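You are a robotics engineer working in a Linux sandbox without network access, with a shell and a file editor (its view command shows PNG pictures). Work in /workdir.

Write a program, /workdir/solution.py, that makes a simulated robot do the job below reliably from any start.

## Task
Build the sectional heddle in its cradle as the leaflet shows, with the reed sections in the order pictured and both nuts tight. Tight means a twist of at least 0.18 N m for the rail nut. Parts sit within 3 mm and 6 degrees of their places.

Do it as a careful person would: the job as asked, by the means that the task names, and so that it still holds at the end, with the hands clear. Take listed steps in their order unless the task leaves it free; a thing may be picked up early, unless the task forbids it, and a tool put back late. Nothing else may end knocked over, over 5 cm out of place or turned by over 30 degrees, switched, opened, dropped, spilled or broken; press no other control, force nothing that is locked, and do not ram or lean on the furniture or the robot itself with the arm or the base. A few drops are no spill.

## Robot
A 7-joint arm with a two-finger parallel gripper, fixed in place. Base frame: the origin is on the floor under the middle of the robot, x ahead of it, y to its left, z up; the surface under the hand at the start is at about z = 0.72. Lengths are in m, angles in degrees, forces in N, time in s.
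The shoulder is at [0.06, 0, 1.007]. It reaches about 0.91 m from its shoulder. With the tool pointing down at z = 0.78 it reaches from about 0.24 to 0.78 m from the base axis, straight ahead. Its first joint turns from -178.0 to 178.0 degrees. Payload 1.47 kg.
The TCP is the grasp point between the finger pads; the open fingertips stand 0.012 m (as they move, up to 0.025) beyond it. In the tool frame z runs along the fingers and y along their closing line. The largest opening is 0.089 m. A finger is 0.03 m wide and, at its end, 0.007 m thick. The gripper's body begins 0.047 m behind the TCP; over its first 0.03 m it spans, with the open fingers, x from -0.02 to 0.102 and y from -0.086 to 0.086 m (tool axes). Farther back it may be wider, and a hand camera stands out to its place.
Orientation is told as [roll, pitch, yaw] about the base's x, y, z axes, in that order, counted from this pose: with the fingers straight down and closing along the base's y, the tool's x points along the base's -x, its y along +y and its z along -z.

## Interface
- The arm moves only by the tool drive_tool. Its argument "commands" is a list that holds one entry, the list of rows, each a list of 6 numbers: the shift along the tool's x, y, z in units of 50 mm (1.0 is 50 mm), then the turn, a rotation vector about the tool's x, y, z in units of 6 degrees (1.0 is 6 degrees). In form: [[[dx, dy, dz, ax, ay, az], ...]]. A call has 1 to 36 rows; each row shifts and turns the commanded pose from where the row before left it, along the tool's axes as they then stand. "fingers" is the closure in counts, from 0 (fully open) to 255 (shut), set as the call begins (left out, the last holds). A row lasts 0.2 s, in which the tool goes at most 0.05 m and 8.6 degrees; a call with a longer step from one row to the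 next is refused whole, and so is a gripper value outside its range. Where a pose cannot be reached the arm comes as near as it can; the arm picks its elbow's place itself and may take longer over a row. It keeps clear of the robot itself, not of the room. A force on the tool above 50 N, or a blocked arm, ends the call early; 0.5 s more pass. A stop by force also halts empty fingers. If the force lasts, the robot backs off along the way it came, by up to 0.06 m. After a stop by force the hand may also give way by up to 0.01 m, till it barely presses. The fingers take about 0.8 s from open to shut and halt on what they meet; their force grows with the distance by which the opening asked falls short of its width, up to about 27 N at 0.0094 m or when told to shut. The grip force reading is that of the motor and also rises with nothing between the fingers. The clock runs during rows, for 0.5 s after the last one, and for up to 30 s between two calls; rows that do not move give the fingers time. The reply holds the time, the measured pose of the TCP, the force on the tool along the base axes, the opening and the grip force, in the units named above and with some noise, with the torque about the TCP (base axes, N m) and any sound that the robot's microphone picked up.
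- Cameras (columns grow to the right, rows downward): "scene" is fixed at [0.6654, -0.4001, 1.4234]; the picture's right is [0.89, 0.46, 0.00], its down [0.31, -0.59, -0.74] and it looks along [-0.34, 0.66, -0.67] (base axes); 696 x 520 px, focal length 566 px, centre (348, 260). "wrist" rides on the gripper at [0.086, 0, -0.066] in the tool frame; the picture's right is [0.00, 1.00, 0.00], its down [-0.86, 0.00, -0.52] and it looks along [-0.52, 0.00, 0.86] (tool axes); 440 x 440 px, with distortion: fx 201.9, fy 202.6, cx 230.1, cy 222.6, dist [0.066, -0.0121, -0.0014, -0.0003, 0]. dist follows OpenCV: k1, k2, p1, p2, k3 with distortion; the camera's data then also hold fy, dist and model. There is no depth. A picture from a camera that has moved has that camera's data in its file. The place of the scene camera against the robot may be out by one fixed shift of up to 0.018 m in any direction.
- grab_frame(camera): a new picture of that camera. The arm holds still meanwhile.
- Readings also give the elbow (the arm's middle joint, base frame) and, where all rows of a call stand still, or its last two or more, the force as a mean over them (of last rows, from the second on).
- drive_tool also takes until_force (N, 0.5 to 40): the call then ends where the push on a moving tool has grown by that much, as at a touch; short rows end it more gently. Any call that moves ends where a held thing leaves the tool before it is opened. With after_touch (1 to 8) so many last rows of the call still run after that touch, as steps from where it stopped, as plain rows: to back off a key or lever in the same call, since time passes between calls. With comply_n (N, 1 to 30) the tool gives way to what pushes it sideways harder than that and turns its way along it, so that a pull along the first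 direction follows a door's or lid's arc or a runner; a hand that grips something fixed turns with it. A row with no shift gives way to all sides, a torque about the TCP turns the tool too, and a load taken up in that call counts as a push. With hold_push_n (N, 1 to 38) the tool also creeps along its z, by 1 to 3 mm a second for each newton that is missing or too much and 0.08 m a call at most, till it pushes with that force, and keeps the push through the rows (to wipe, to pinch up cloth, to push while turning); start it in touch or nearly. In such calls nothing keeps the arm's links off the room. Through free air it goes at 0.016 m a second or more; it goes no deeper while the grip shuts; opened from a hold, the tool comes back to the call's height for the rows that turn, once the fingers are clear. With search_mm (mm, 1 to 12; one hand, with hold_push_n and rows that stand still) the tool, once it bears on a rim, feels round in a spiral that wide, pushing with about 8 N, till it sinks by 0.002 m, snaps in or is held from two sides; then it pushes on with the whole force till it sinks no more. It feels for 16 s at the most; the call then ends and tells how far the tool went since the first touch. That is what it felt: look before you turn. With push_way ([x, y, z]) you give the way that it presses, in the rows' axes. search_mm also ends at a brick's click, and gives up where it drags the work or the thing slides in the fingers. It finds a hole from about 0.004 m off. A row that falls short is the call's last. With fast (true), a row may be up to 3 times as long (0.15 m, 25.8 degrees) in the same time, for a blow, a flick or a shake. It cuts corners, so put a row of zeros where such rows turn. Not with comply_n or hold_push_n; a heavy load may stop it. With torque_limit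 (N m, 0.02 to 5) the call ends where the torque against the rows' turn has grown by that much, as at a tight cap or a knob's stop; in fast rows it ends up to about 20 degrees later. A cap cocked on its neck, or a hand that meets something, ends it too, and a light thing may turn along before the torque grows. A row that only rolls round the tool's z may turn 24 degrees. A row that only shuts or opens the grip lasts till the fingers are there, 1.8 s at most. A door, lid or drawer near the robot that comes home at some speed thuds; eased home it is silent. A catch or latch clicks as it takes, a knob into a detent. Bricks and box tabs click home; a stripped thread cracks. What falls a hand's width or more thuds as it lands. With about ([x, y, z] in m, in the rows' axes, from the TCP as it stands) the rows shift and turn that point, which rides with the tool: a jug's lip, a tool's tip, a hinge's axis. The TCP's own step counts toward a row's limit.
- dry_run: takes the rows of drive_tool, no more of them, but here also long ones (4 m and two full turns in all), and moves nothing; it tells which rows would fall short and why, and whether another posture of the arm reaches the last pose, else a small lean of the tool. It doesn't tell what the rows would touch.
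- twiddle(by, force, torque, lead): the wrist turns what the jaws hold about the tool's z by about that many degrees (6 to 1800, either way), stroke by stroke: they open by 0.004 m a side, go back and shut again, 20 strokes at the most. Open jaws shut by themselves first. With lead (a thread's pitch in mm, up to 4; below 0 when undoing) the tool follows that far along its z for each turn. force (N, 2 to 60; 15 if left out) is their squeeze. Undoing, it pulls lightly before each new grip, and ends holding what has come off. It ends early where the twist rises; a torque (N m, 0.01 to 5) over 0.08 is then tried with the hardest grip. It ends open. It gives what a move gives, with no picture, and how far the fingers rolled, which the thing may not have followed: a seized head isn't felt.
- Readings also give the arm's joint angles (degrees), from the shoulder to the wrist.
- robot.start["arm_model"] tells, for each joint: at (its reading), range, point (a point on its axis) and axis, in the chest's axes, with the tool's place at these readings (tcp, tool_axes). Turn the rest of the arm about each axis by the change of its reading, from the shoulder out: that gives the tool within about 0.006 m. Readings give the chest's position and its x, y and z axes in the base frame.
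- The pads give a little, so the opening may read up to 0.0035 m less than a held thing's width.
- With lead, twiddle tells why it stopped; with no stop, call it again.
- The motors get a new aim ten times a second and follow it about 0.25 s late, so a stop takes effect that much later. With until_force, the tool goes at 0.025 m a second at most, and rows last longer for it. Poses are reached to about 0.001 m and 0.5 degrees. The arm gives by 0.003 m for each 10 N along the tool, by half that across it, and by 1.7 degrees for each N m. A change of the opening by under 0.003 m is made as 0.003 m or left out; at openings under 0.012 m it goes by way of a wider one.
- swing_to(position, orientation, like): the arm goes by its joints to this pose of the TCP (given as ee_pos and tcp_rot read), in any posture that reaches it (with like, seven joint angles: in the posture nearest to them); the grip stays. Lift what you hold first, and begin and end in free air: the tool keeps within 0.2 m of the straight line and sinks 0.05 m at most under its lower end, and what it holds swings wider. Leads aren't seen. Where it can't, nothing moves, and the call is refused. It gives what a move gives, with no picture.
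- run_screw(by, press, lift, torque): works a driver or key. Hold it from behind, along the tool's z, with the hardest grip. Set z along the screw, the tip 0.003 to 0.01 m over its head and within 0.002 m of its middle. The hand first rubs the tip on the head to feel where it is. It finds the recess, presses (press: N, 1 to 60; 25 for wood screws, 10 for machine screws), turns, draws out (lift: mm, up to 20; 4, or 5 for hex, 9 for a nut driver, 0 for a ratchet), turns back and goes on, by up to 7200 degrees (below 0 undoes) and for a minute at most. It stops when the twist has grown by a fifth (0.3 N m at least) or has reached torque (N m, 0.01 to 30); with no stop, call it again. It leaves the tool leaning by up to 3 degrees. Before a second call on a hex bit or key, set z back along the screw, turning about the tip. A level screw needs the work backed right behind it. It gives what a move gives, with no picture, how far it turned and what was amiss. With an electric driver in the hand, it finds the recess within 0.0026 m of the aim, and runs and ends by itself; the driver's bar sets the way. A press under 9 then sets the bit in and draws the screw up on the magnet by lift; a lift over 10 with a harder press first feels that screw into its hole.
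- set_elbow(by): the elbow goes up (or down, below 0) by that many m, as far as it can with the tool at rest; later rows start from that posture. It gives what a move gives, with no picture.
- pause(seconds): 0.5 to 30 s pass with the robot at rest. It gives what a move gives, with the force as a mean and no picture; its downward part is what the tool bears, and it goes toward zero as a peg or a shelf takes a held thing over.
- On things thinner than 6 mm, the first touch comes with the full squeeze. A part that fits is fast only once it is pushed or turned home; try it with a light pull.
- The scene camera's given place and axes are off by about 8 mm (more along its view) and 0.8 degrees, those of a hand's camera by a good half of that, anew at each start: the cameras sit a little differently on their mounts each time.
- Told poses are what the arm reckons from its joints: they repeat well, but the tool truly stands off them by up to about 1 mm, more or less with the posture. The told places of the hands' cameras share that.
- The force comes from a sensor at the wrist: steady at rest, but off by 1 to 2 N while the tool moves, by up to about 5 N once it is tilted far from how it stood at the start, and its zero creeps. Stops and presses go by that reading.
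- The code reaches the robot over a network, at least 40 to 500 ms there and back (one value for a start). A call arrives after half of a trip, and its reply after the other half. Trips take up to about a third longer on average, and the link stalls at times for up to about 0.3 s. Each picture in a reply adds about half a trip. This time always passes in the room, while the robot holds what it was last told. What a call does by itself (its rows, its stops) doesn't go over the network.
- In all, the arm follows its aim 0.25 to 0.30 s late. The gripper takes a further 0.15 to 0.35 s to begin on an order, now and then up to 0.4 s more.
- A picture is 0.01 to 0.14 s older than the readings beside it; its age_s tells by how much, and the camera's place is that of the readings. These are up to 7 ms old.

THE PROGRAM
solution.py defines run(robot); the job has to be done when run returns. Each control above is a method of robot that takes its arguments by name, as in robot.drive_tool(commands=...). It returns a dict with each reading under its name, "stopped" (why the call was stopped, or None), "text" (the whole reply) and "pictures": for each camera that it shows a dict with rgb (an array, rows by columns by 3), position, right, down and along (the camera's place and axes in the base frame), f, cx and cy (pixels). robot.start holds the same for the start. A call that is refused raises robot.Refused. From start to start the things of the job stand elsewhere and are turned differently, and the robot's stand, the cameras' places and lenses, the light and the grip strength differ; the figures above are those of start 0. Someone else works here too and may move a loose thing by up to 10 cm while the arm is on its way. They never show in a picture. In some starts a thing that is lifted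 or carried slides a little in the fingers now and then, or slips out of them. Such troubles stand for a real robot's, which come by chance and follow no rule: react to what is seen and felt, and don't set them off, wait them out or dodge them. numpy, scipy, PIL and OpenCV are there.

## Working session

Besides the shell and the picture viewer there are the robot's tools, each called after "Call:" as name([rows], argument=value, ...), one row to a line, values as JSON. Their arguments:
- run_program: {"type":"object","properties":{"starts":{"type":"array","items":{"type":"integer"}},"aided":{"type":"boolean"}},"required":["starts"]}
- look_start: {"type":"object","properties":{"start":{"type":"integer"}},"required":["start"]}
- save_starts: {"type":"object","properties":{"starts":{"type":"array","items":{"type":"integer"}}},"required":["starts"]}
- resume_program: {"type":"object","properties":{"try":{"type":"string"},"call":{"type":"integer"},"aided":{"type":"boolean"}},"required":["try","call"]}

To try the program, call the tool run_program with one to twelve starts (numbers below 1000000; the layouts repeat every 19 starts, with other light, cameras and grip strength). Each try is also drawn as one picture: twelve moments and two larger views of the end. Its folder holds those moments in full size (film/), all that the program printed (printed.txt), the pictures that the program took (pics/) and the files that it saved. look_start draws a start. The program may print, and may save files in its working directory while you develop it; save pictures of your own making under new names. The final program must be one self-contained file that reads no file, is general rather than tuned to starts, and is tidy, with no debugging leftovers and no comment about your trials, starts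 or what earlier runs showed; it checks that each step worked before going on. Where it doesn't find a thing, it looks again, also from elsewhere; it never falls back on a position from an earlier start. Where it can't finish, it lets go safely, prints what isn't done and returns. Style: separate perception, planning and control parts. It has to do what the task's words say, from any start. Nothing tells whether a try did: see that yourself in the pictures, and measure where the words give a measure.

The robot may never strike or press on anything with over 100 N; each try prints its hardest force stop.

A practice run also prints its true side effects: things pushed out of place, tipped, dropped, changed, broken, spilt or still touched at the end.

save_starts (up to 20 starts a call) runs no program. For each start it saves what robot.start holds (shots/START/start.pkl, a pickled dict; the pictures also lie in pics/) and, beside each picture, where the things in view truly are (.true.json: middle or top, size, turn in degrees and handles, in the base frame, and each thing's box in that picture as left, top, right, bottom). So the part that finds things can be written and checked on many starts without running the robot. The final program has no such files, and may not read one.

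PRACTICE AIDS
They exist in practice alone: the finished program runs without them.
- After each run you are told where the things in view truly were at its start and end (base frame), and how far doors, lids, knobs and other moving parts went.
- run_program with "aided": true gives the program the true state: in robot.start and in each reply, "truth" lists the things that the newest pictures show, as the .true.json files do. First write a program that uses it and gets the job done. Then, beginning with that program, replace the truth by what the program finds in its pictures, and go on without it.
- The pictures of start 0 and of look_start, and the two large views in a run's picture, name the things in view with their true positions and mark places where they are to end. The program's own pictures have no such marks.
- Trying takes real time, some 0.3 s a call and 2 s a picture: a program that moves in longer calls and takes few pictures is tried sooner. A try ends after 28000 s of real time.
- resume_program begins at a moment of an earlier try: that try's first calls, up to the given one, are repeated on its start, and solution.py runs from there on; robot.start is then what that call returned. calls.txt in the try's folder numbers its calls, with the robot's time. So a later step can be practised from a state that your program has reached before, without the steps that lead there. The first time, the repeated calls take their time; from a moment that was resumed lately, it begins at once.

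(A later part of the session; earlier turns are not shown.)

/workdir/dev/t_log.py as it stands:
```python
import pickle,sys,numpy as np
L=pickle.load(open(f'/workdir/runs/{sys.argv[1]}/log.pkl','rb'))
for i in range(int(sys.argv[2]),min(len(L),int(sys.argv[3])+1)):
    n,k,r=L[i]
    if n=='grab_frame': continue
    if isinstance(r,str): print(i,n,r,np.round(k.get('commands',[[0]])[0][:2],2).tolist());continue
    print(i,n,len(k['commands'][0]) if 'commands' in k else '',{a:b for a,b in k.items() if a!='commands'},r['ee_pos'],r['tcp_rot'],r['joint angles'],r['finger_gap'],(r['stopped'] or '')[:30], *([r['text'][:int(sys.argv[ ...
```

View /workdir/runs/043_start125/film.png

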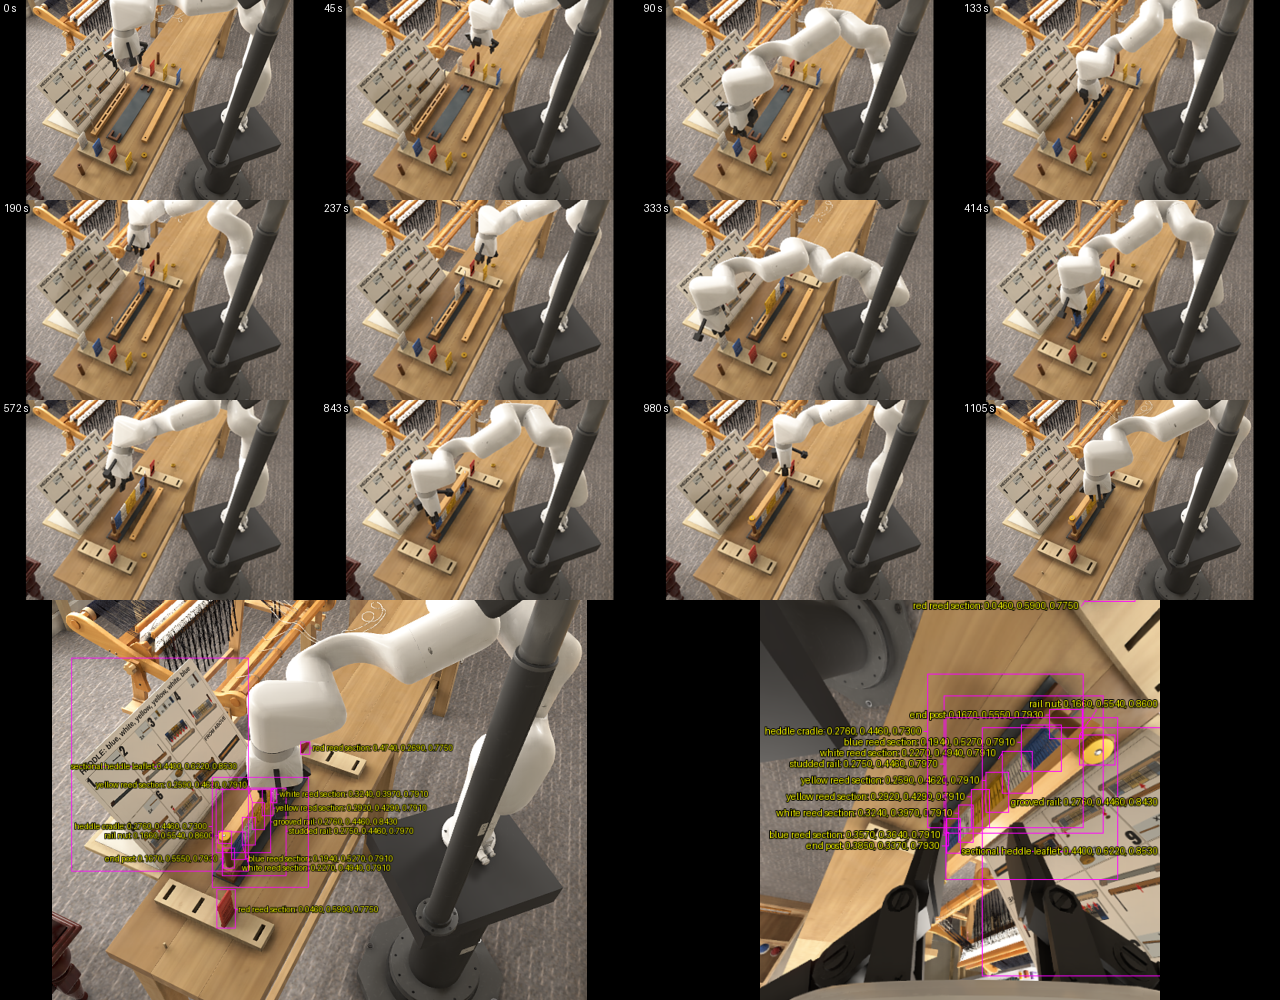

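View /workdir/v/v.png

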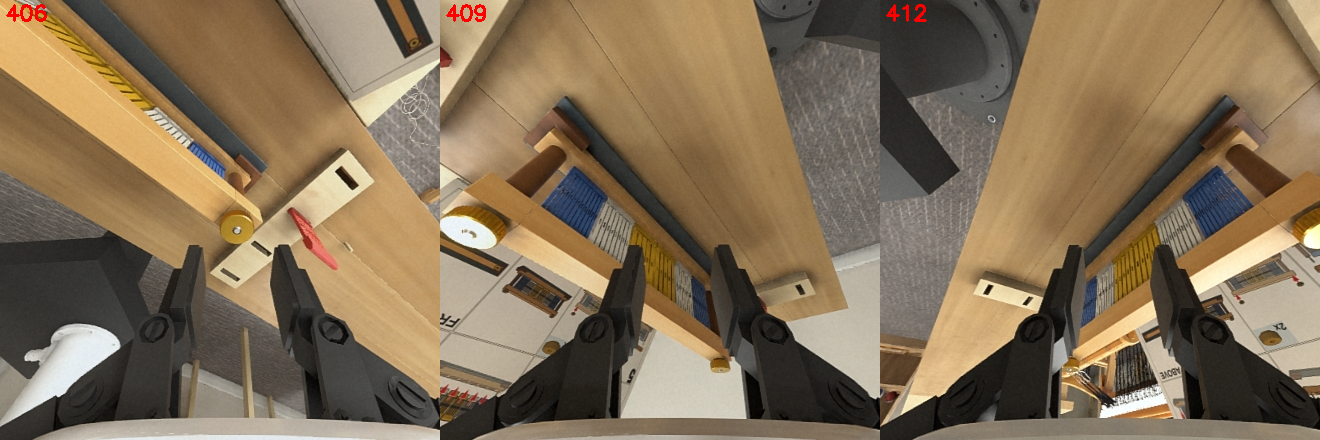

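```bash
cd /workdir && cat dev/t_torque.py; python3 dev/t_log.py 043_start125 386 408 420 | cut -c1-620
```

```text
import pickle,sys,numpy as np
for run in sys.argv[1:]:
    L=pickle.load(open(f'/workdir/runs/{run}/log.pkl','rb'));out=''
    for i,(n,k,r) in enumerate(L):
        if not isinstance(r,dict): continue
        if n=='twiddle': out+='\n  %d twiddle rolled %s %s Tz %.2f |'%(i,r.get('fingers rolled'),(r.get('stopped') or r['text'].split('\n')[0])[:70],r['ft_torque'][2])
        if 'torque_limit' in k: out+=' %.2f:%s(%.2f,g%.0f)'%(k['torque_limit'],'Y' if r['stopped'] else 'n',r['ft_torque'][2],r['grip_force'])
    print(run,out)
386 twiddle  {'by': 1800, 'force': 15, 'torque': 0.23, 'lead': 1.0} [0.3831, 0.3374, 0.8829] [-0.4, 0.7, 74.3] [31.2, 6.1, 15.6, 124.5, -3.0, 50.1, 154.4] 0.0388  time: 979.7
ee_pos: [0.3831, 0.3374, 0.8829]
tcp_rot: [-0.4, 0.7, 74.3]
wrist_force: [0.2, 0.0, 0.7]
mean force: [0.4, -0.12, 0.53]
ft_torque: [0.0, 0.03, -0.01]
finger_gap: 0.0388
grip_force: 0.0
joint angles: [31.2, 6.1, 15.6, 124.5, -3.0, 50.1, 154.4]
elbow: [0.1219, 0.054, 1.2931]
chest position: [-0.0001, 0.0001, 1.0072]
chest axes: [[1.0, 0.0, 0.0], [0.0, 1.0, 0.0], [0.0, 0.0, 1.0]]
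fingers rolled: 1140.0
strok
388 drive_tool 3 {} [0.3849, 0.339, 0.8851] [0.0, 0.2, 74.3] [30.9, 6.1, 15.6, 124.2, -2.2, 50.2, 153.5] 0.0388  time: 981.9
ee_pos: [0.3849, 0.339, 0.8851]
tcp_rot: [0.0, 0.2, 74.3]
wrist_force: [0.4, -0.2, 0.3]
mean force: [0.4, -0.11, 0.22]
ft_torque: [0.02, 0.06, -0.01]
finger_gap: 0.0388
grip_force: 0.0
joint angles: [30.9, 6.1, 15.6, 124.2, -2.2, 50.2, 153.5]
elbow: [0.1229, 0.0541, 1.2932]
joints allow a turn about the tool's z of: [20.0, -330.0]
chest position: [-0.0001, 0.0001, 1.0072]
chest axes: [[1.0, 0.0, 0.0], [0.
389 twiddle  {'by': 1800, 'force': 15, 'torque': 0.23, 'lead': 1.0} [0.3854, 0.3367, 0.8833] [0.7, 0.7, 73.6] [31.8, 6.5, 14.4, 123.7, -1.7, 50.9, 153.5] 0.0388  time: 1044.0
ee_pos: [0.3854, 0.3367, 0.8833]
tcp_rot: [0.7, 0.7, 73.6]
wrist_force: [0.5, 0.5, 0.7]
mean force: [0.43, 0.5, 0.68]
ft_torque: [-0.08, 0.06, -0.01]
finger_gap: 0.0388
grip_force: 0.2
joint angles: [31.8, 6.5, 14.4, 123.7, -1.7, 50.9, 153.5]
elbow: [0.124, 0.0549, 1.2919]
chest position: [-0.0001, 0.0001, 1.0072]
chest axes: [[1.0, 0.0, 0.0], [0.0, 1.0, 0.0], [0.0, 0.0, 1.0]]
fingers rolled: 900.0
strok
391 drive_tool 3 {} [0.3843, 0.3382, 0.8831] [-0.3, -0.2, 73.7] [32.0, 5.7, 14.5, 125.1, -2.1, 49.1, 154.2] 0.0388  time: 1046.2
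ee_pos: [0.3843, 0.3382, 0.8831]
tcp_rot: [-0.3, -0.2, 73.7]
wrist_force: [0.3, 0.8, 0.4]
mean force: [0.27, 0.67, 0.61]
ft_torque: [-0.13, 0.06, 0.0]
finger_gap: 0.0388
grip_force: 0.0
joint angles: [32.0, 5.7, 14.5, 125.1, -2.1, 49.1, 154.2]
elbow: [0.1212, 0.053, 1.293]
joints allow a turn about the tool's z of: [20.0, -330.0]
chest position: [-0.0001, 0.0001, 1.0072]
chest axes: [[1.0, 0.0, 0.0], [0.
392 drive_tool 13 {} [0.3848, 0.3384, 0.8828] [0.0, 0.1, -77.1] [20.6, 6.4, 26.1, 124.7, -3.6, 49.4, -54.1] 0.0388  time: 1049.7
ee_pos: [0.3848, 0.3384, 0.8828]
tcp_rot: [0.0, 0.1, -77.1]
wrist_force: [0.3, 0.1, 0.6]
mean force: [0.32, 0.21, 0.57]
ft_torque: [-0.01, 0.04, -0.01]
finger_gap: 0.0388
grip_force: 0.1
joint angles: [20.6, 6.4, 26.1, 124.7, -3.6, 49.4, -54.1]
elbow: [0.1259, 0.05, 1.293]
joints allow a turn about the tool's z of: [230.0, -120.0]
chest position: [-0.0001, 0.0001, 1.0072]
chest axes: [[1.0, 0.0, 0.0], [0
393 drive_tool 5 {'fingers': 255} [0.3848, 0.3385, 0.883] [0.1, 0.1, -77.1] [20.6, 6.4, 26.0, 124.7, -3.6, 49.4, -54.0] 0.026  time: 1052.0
ee_pos: [0.3848, 0.3385, 0.883]
tcp_rot: [0.1, 0.1, -77.1]
wrist_force: [0.5, 0.2, 0.6]
mean force: [0.45, 0.16, 0.59]
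ft_torque: [-0.02, 0.06, -0.03]
finger_gap: 0.026
grip_force: 28.2
joint angles: [20.6, 6.4, 26.0, 124.7, -3.6, 49.4, -54.0]
elbow: [0.1259, 0.05, 1.293]
joints allow a turn about the tool's z of: [230.0, -120.0]
chest position: [-0.0001, 0.0001, 1.0072]
chest axes: [[1.0, 0.0, 0.0], [0.
394 drive_tool 14 {'torque_limit': 0.18} [0.3857, 0.3371, 0.8828] [0.1, 0.4, 172.7] [26.8, 6.1, 19.7, 124.8, -3.2, 49.3, 55.7] 0.026  time: 1055.7
ee_pos: [0.3857, 0.3371, 0.8828]
tcp_rot: [0.1, 0.4, 172.7]
wrist_force: [3.6, -3.0, 0.5]
ft_torque: [-0.11, 0.04, 0.03]
finger_gap: 0.026
grip_force: 27.4
joint angles: [26.8, 6.1, 19.7, 124.8, -3.2, 49.3, 55.7]
elbow: [0.124, 0.052, 1.2931]
joints allow a turn about the tool's z of: [120.0, -230.0]
chest position: [-0.0, -0.0, 1.0072]
chest axes: [[1.0, 0.0, -0.0001], [0.0, 1.0, 0.0001], [0.0001, -0.00
395 drive_tool 3 {'fingers': 147} [0.3857, 0.3371, 0.8828] [0.1, 0.4, 172.6] [26.8, 6.1, 19.7, 124.9, -3.1, 49.3, 55.8] 0.0376  time: 1058.0
ee_pos: [0.3857, 0.3371, 0.8828]
tcp_rot: [0.1, 0.4, 172.6]
wrist_force: [0.4, 0.5, 0.4]
mean force: [0.58, 0.37, 0.37]
ft_torque: [-0.08, 0.06, -0.01]
finger_gap: 0.0376
grip_force: 0.0
joint angles: [26.8, 6.1, 19.7, 124.9, -3.1, 49.3, 55.8]
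elbow: [0.123, 0.0522, 1.293]
joints allow a turn about the tool's z of: [120.0, -230.0]
chest position: [-0.0001, 0.0001, 1.0072]
chest axes: [[1.0, 0.0, 0.0], [0
396 drive_tool 8 {} [0.3844, 0.3384, 0.883] [0.1, 0.1, -76.3] [20.6, 6.4, 26.1, 124.8, -3.6, 49.4, -54.8] 0.0376  time: 1060.5
ee_pos: [0.3844, 0.3384, 0.883]
tcp_rot: [0.1, 0.1, -76.3]
wrist_force: [0.7, 0.0, 0.3]
mean force: [0.67, 0.0, 0.31]
ft_torque: [-0.01, 0.1, -0.02]
finger_gap: 0.0376
grip_force: 0.1
joint angles: [20.6, 6.4, 26.1, 124.8, -3.6, 49.4, -54.8]
elbow: [0.1259, 0.0501, 1.2929]
joints allow a turn about the tool's z of: [230.0, -120.0]
chest position: [-0.0001, 0.0001, 1.0072]
chest axes: [[1.0, 0.0, 0.0], [0
397 drive_tool 5 {'fingers': 255} [0.3844, 0.3384, 0.8831] [0.1, 0.1, -76.3] [20.6, 6.4, 26.1, 124.8, -3.6, 49.4, -54.8] 0.026  time: 1063.0
ee_pos: [0.3844, 0.3384, 0.8831]
tcp_rot: [0.1, 0.1, -76.3]
wrist_force: [0.3, -0.1, 0.3]
mean force: [0.34, -0.07, 0.28]
ft_torque: [0.01, 0.1, 0.0]
finger_gap: 0.026
grip_force: 28.1
joint angles: [20.6, 6.4, 26.1, 124.8, -3.6, 49.4, -54.8]
elbow: [0.1259, 0.0501, 1.2929]
joints allow a turn about the tool's z of: [230.0, -120.0]
chest position: [-0.0001, 0.0001, 1.0072]
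chest axes: [[1.0, 0.0, 0.0], [
398 drive_tool 14 {'torque_limit': 0.18} [0.3845, 0.3385, 0.883] [0.2, 0.1, -102.2] [22.2, 6.3, 24.5, 124.8, -3.6, 49.3, -28.8] 0.026 stopped in row 4: the torque g time: 1065.0
ee_pos: [0.3845, 0.3385, 0.883]
tcp_rot: [0.2, 0.1, -102.2]
wrist_force: [0.2, 0.8, 0.3]
ft_torque: [-0.12, 0.01, -0.12]
finger_gap: 0.026
grip_force: 27.9
joint angles: [22.2, 6.3, 24.5, 124.8, -3.6, 49.3, -28.8]
elbow: [0.1249, 0.05, 1.2929]
joints allow a turn about the tool's z of: [200.0, -150.0]
chest position: [-0.0001, 0.0001, 1.0072]
chest axes: [[1.0, 0.0, 0.0], [0.0, 1.0, 0.0], [0.0, 0.0, 1.0]
399 drive_tool 3 {'fingers': 147} [0.3845, 0.3385, 0.883] [0.2, 0.1, -102.1] [22.2, 6.3, 24.5, 124.8, -3.6, 49.3, -29.0] 0.038  time: 1066.7
ee_pos: [0.3845, 0.3385, 0.883]
tcp_rot: [0.2, 0.1, -102.1]
wrist_force: [0.2, 0.4, 0.4]
mean force: [0.25, 0.51, 0.41]
ft_torque: [-0.06, 0.04, -0.01]
finger_gap: 0.038
grip_force: 0.1
joint angles: [22.2, 6.3, 24.5, 124.8, -3.6, 49.3, -29.0]
elbow: [0.1249, 0.05, 1.2929]
joints allow a turn about the tool's z of: [200.0, -150.0]
chest position: [-0.0001, 0.0001, 1.0072]
chest axes: [[1.0, 0.0, 0.0], [0
400 drive_tool 4 {} [0.3848, 0.3382, 0.8831] [0.2, 0.1, -76.1] [20.6, 6.3, 26.1, 124.9, -3.7, 49.3, -55.0] 0.038  time: 1068.4
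ee_pos: [0.3848, 0.3382, 0.8831]
tcp_rot: [0.2, 0.1, -76.1]
wrist_force: [0.3, 0.4, 0.6]
mean force: [0.35, 0.45, 0.5]
ft_torque: [-0.07, 0.04, -0.02]
finger_gap: 0.038
grip_force: 0.0
joint angles: [20.6, 6.3, 26.1, 124.9, -3.7, 49.3, -55.0]
elbow: [0.1261, 0.0492, 1.2931]
joints allow a turn about the tool's z of: [230.0, -120.0]
chest position: [-0.0001, 0.0001, 1.0072]
chest axes: [[1.0, 0.0, 0.0], [
401 drive_tool 5 {'fingers': 255} [0.3848, 0.3382, 0.8832] [0.3, 0.1, -76.1] [20.6, 6.3, 26.1, 124.9, -3.7, 49.2, -54.9] 0.026  time: 1070.8
ee_pos: [0.3848, 0.3382, 0.8832]
tcp_rot: [0.3, 0.1, -76.1]
wrist_force: [0.0, 0.3, 0.7]
mean force: [0.1, 0.32, 0.67]
ft_torque: [-0.06, 0.02, -0.01]
finger_gap: 0.026
grip_force: 27.9
joint angles: [20.6, 6.3, 26.1, 124.9, -3.7, 49.2, -54.9]
elbow: [0.1261, 0.0492, 1.2931]
joints allow a turn about the tool's z of: [230.0, -120.0]
chest position: [-0.0001, 0.0001, 1.0072]
chest axes: [[1.0, 0.0, 0.0], 
402 drive_tool 36 {'torque_limit': 0.23} [0.3843, 0.3386, 0.8832] [0.3, 0.1, -93.5] [21.7, 6.3, 25.1, 124.8, -3.7, 49.3, -37.5] 0.026 stopped in row 7: the torque g time: 1073.9
ee_pos: [0.3843, 0.3386, 0.8832]
tcp_rot: [0.3, 0.1, -93.5]
wrist_force: [0.3, 0.5, 0.3]
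ft_torque: [-0.05, 0.06, -0.16]
finger_gap: 0.026
grip_force: 28.2
joint angles: [21.7, 6.3, 25.1, 124.8, -3.7, 49.3, -37.5]
elbow: [0.125, 0.0501, 1.293]
joints allow a turn about the tool's z of: [210.0, -140.0]
chest position: [-0.0001, 0.0001, 1.0072]
chest axes: [[1.0, 0.0, 0.0], [0.0, 1.0, 0.0], [0.0, 0.0, 1.0]
403 drive_tool 3 {'fingers': 147} [0.3842, 0.3385, 0.8832] [0.3, 0.1, -93.4] [21.7, 6.2, 25.1, 124.9, -3.7, 49.3, -37.5] 0.038  time: 1076.0
ee_pos: [0.3842, 0.3385, 0.8832]
tcp_rot: [0.3, 0.1, -93.4]
wrist_force: [0.5, 0.5, 0.1]
mean force: [0.46, 0.43, 0.2]
ft_torque: [-0.07, 0.07, -0.01]
finger_gap: 0.038
grip_force: 0.0
joint angles: [21.7, 6.2, 25.1, 124.9, -3.7, 49.3, -37.5]
elbow: [0.125, 0.0501, 1.293]
joints allow a turn about the tool's z of: [210.0, -140.0]
chest position: [-0.0001, 0.0001, 1.0072]
chest axes: [[1.0, 0.0, 0.0], [0.
404 drive_tool 3 {'fingers': 141} [0.3842, 0.3385, 0.8832] [0.3, 0.1, -93.4] [21.7, 6.2, 25.1, 124.9, -3.7, 49.3, -37.5] 0.038  time: 1077.6
ee_pos: [0.3842, 0.3385, 0.8832]
tcp_rot: [0.3, 0.1, -93.4]
wrist_force: [0.5, 0.4, 0.2]
mean force: [0.48, 0.43, 0.18]
ft_torque: [-0.06, 0.07, -0.02]
finger_gap: 0.038
grip_force: 0.1
joint angles: [21.7, 6.2, 25.1, 124.9, -3.7, 49.3, -37.5]
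elbow: [0.125, 0.0501, 1.293]
joints allow a turn about the tool's z of: [210.0, -140.0]
chest position: [-0.0001, 0.0001, 1.0072]
chest axes: [[1.0, 0.0, 0.0], [0
405 drive_tool 10 {} [0.3837, 0.3383, 0.9282] [0.3, 0.1, -93.4] [21.3, 2.2, 25.3, 121.4, -1.3, 56.4, -39.3] 0.038  time: 1080.5
ee_pos: [0.3837, 0.3383, 0.9282]
tcp_rot: [0.3, 0.1, -93.4]
wrist_force: [0.5, 0.0, 0.1]
mean force: [0.49, -0.07, 0.15]
ft_torque: [0.0, 0.07, 0.0]
finger_gap: 0.038
grip_force: 0.0
joint angles: [21.3, 2.2, 25.3, 121.4, -1.3, 56.4, -39.3]
elbow: [0.1059, 0.042, 1.2981]
joints allow a turn about the tool's z of: [210.0, -130.0]
chest position: [-0.0001, 0.0001, 1.0072]
chest axes: [[1.0, 0.0, 0.0], [0.0
407 drive_tool 32 {} [0.2697, 0.3268, 0.9014] [0.2, -9.5, 100.2] [17.1, -18.3, 36.6, 145.0, 25.2, 46.1, 115.6] 0.038  time: 1088.6
ee_pos: [0.2697, 0.3268, 0.9014]
tcp_rot: [0.2, -9.5, 100.2]
wrist_force: [0.4, 0.5, 0.7]
mean force: [0.41, 0.38, 0.63]
ft_torque: [-0.06, 0.06, 0.02]
finger_gap: 0.038
grip_force: 0.1
joint angles: [17.1, -18.3, 36.6, 145.0, 25.2, 46.1, 115.6]
elbow: [0.001, 0.0151, 1.2978]
joints allow a turn about the tool's z of: [70.0, -310.0]
chest position: [-0.0001, 0.0001, 1.0072]
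chest axes: [[1.0, 0.0, 0.0], 
408 set_elbow  {'by': 0.3} [0.2697, 0.3268, 0.9012] [0.1, -9.5, 100.2] [47.1, -15.0, 7.2, 145.8, 12.9, 43.2, 125.0] 0.038  time: 1090.3
ee_pos: [0.2697, 0.3268, 0.9012]
tcp_rot: [0.1, -9.5, 100.2]
wrist_force: [0.1, 0.6, 0.1]
ft_torque: [-0.06, 0.03, 0.01]
finger_gap: 0.038
grip_force: 0.0
joint angles: [47.1, -15.0, 7.2, 145.8, 12.9, 43.2, 125.0]
elbow: [0.0381, -0.0139, 1.3039]
out of reach, approached as far as the arm can: row 1
chest position: [-0.0001, 0.0001, 1.0072]
chest axes: [[1.0, 0.0, 0.0], [0.0, 1.0, 0.0], [0.0, 0.0, 1.0]]
```

```bash
cd /workdir && ls && wc -l src/*.py && cat dev/build.py && cat src/g_job.py
```

```text
dev
pics
runs
shots
solution.py
src
src_v1
src_v2
src_v3
src_v4
src_v5
src_v6
src_v7
src_v8
start0
v
   135 src/a_head.py
   291 src/b_models.py
   451 src/c_vision.py
   424 src/d_scene.py
   592 src/e_plan.py
   469 src/f_control.py
   133 src/g_job.py
  2495 total
import sys,glob
src=''.join(open(f).read() for f in sorted(glob.glob('/workdir/src/*.py')))
if not sys.argv[1:]: src=''.join(l for l in src.splitlines(True) if not l.rstrip().endswith('# DEV'))
src=src.rstrip()+'\n'
for extra in sys.argv[1:]:
    src+='\n\n'+open(f'/workdir/dev/x_{extra}.py').read()
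compile(src,'s','exec')
open('/workdir/solution.py','w').write(src)
print(len(src.splitlines()),'lines')


# ======================================================================================
# The job
# ======================================================================================

SURVEYS, MISSES, STEPS = 16, 7, 50


class Builder:
    def __init__(self, robot):
        self.arm = Arm(robot)
        self.bench = self.planner = self.handler = None

    def find_cradle(self):
        """Spots the cradle from the room's camera, or else from the hand at several bearings."""
        arm = self.arm
        cradle = spot_cradle(View(arm.robot.start["pictures"]["scene"], arm.room_camera, arm.gap, arm.pose))
        for bearing in 50, 0, -50, -100, 100:
            if cradle is None:
                arm.swing(lookout_pose(bearing * DEG))
                cradle = next((x for x in map(spot_cradle, (arm.look_from_room(), arm.look())) if x is not None), None)
        if cradle is None:
            raise Setback("the cradle is not in sight")
        self.bench = Bench(cradle)
        self.planner = Planner(arm.kinematics, self.bench)
        self.handler = Handler(arm, self.bench, self.planner)

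    def survey(self, variant):
        """Looks the table over, from other places for each variant, and takes stock. A part that several
        searches do not find may lie under another one, so the work then goes on as far as it can."""
        if not self.bench or not self.bench.shaped(CRADLE):
            self.find_cradle()
        poses = survey_poses(self.bench.origin, variant)
        self.arm.swing(poses[0])
        self.bench.take_stock(self.handler.tour(poses))
        print("survey", len(REC.log), untwist(self.arm.hand_camera.error) / U)  # DEV
        print([(part.name, *(untwist(inv(self.bench.origin) @ part.pose) / U)[[0, 1, 2]].round().astype(int).tolist(), round(float(getattr(part, "share", 0)), 2), *np.round(part.tint if part.shape is REED else []).astype(int).tolist()) for part in self.bench.parts])  # DEV
        missing = self.bench.missing()
        if 0 < self.bench.misses < 4 or {"cradle", "leaflet"} & set(missing):
            raise Setback("not found: " + ", ".join(missing))

    def carry_out(self, plan):
        print("   grip", plan.part.name, round(heading(inv(self.bench.origin) @ plan.part.pose @ plan.grip.tool) / DEG), round(heading(plan.turned @ plan.grip.tool) / DEG), round(plan.grip.tilt / DEG), plan.grip.tool[:3, 3] / MM, "to", untwist(inv(self.bench.origin) @ plan.seat.pose) / U)  # DEV
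        if plan.seat.guided and plan.part.shape is GROOVED_RAIL:
            self.handler.size_up(plan)
        self.handler.pick(plan.part, plan.grip)
        self.handler.place(plan)
        if plan.seat.guided and plan.grip in STRAIGHT_NUT_GRIPS:
            self.handler.screw(plan.part, plan.seat, plan.grip)
        self.handler.withdraw(plan.part, plan.grip)

    def stage_nuts(self):
        """Moves nuts that could not be gripped straight at the end to where they can."""
        for nut in self.bench.loose("nut"):
            plan = self.planner.awkward(nut) and self.planner.relocation(nut, self.arm.aim)
            if plan:
                print("relocating", len(REC.log), plan.seat.on_base[:2, 3])  # DEV
                self.carry_out(plan)

    def fill(self, seat):
        """Takes one step toward filling the seat. A part that has fallen is seen to before its twin."""
        self.stage_nuts()
        print(seat.name, self.arm.reply["time"], len(REC.log))  # DEV
        parts = self.bench.loose(seat.name)
        for part in sorted(parts, key=lambda part: (part.standing, distance(part.pose, seat.pose))):
            print("fallen", untwist(inv(self.bench.origin) @ part.pose) / U) if not part.standing else None  # DEV
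            step = self.planner.next_step(part, seat, self.arm.aim)
            if isinstance(step, Drag):
                print("drag", step.way @ self.bench.origin[:3, :3] / MM)  # DEV
                self.handler.drag(step)
                raise Setback(f"the {part.name} had to be dragged clear")
            if isinstance(step, Fork):
                self.handler.tip(step)
                raise Setback(f"the {part.name} had to be stood up")
            if step and isinstance(step.grip, RollingGrip):
                self.handler.roll_over(step)
                raise Setback(f"the {part.name} had to be rolled over")
            if step:
                return self.carry_out(step)
        raise Setback(f"no way was found to bring the {seat.name} to its place")

    def tighten(self, nut, seat):
        """Finishes a nut that is on its stud already."""
        grip = next(self.planner.usable(STRAIGHT_NUT_GRIPS, nut.pose, self.planner.terrain(nut)), [None])[0]
        if not grip:
            raise Setback("no way was found to grip the nut on its stud")
        self.handler.reach(nut, grip)
        self.handler.screw(nut, seat, grip)
        self.handler.withdraw(nut, grip)

    def undone(self):
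        """The empty seats in the leaflet's order, then those with a slack nut; each with what sits there."""
        pairs = [(seat, self.bench.occupant(seat)) for seat in self.bench.seats()]
        return ([(seat, part) for seat, part in pairs if not part]
                + [(seat, part) for seat, part in pairs if part and part.shape is NUT and not part.tight])

    def inspect(self):
        """The names of the heddle's parts that a last look does not bear out."""
        views = self.handler.tour(inspection_poses(self.bench.origin))
        self.arm.rise(80 * MM)
        return [seat.name for seat in self.bench.seats() if not self.bench.bears_out(seat, views)]

    def build(self):
        """Works through the seats step by step. The table is surveyed at first and after each setback."""
        surveys, informed = 0, False
        for _ in range(STEPS):
            try:
                if not informed:
                    surveys += 1
                    self.survey(surveys - 1)
                    informed = True
                if not self.undone():
                    doubts = ", ".join(self.inspect())
                    print(f"Fitted, but not borne out: {doubts}." if doubts else "The heddle is built and tight.")
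                    return
                seat, part = self.undone()[0]
                self.arm.unwind()
                self.tighten(part, seat) if part else self.fill(seat)
            except Setback as setback:
                print(f"Setback: {setback}.")
                print(len(REC.log))  # DEV
                informed = False
                if self.handler:
                    self.handler.let_go()
                if surveys == SURVEYS or (self.bench and self.bench.misses == MISSES):
                    break
        names = [seat.name for seat, _ in self.undone()] if self.bench and self.bench.seats() else ["everything"]
        print("Not done:", ", ".join(names) or "the last check")


def run(robot):
    Builder(robot).build()
```

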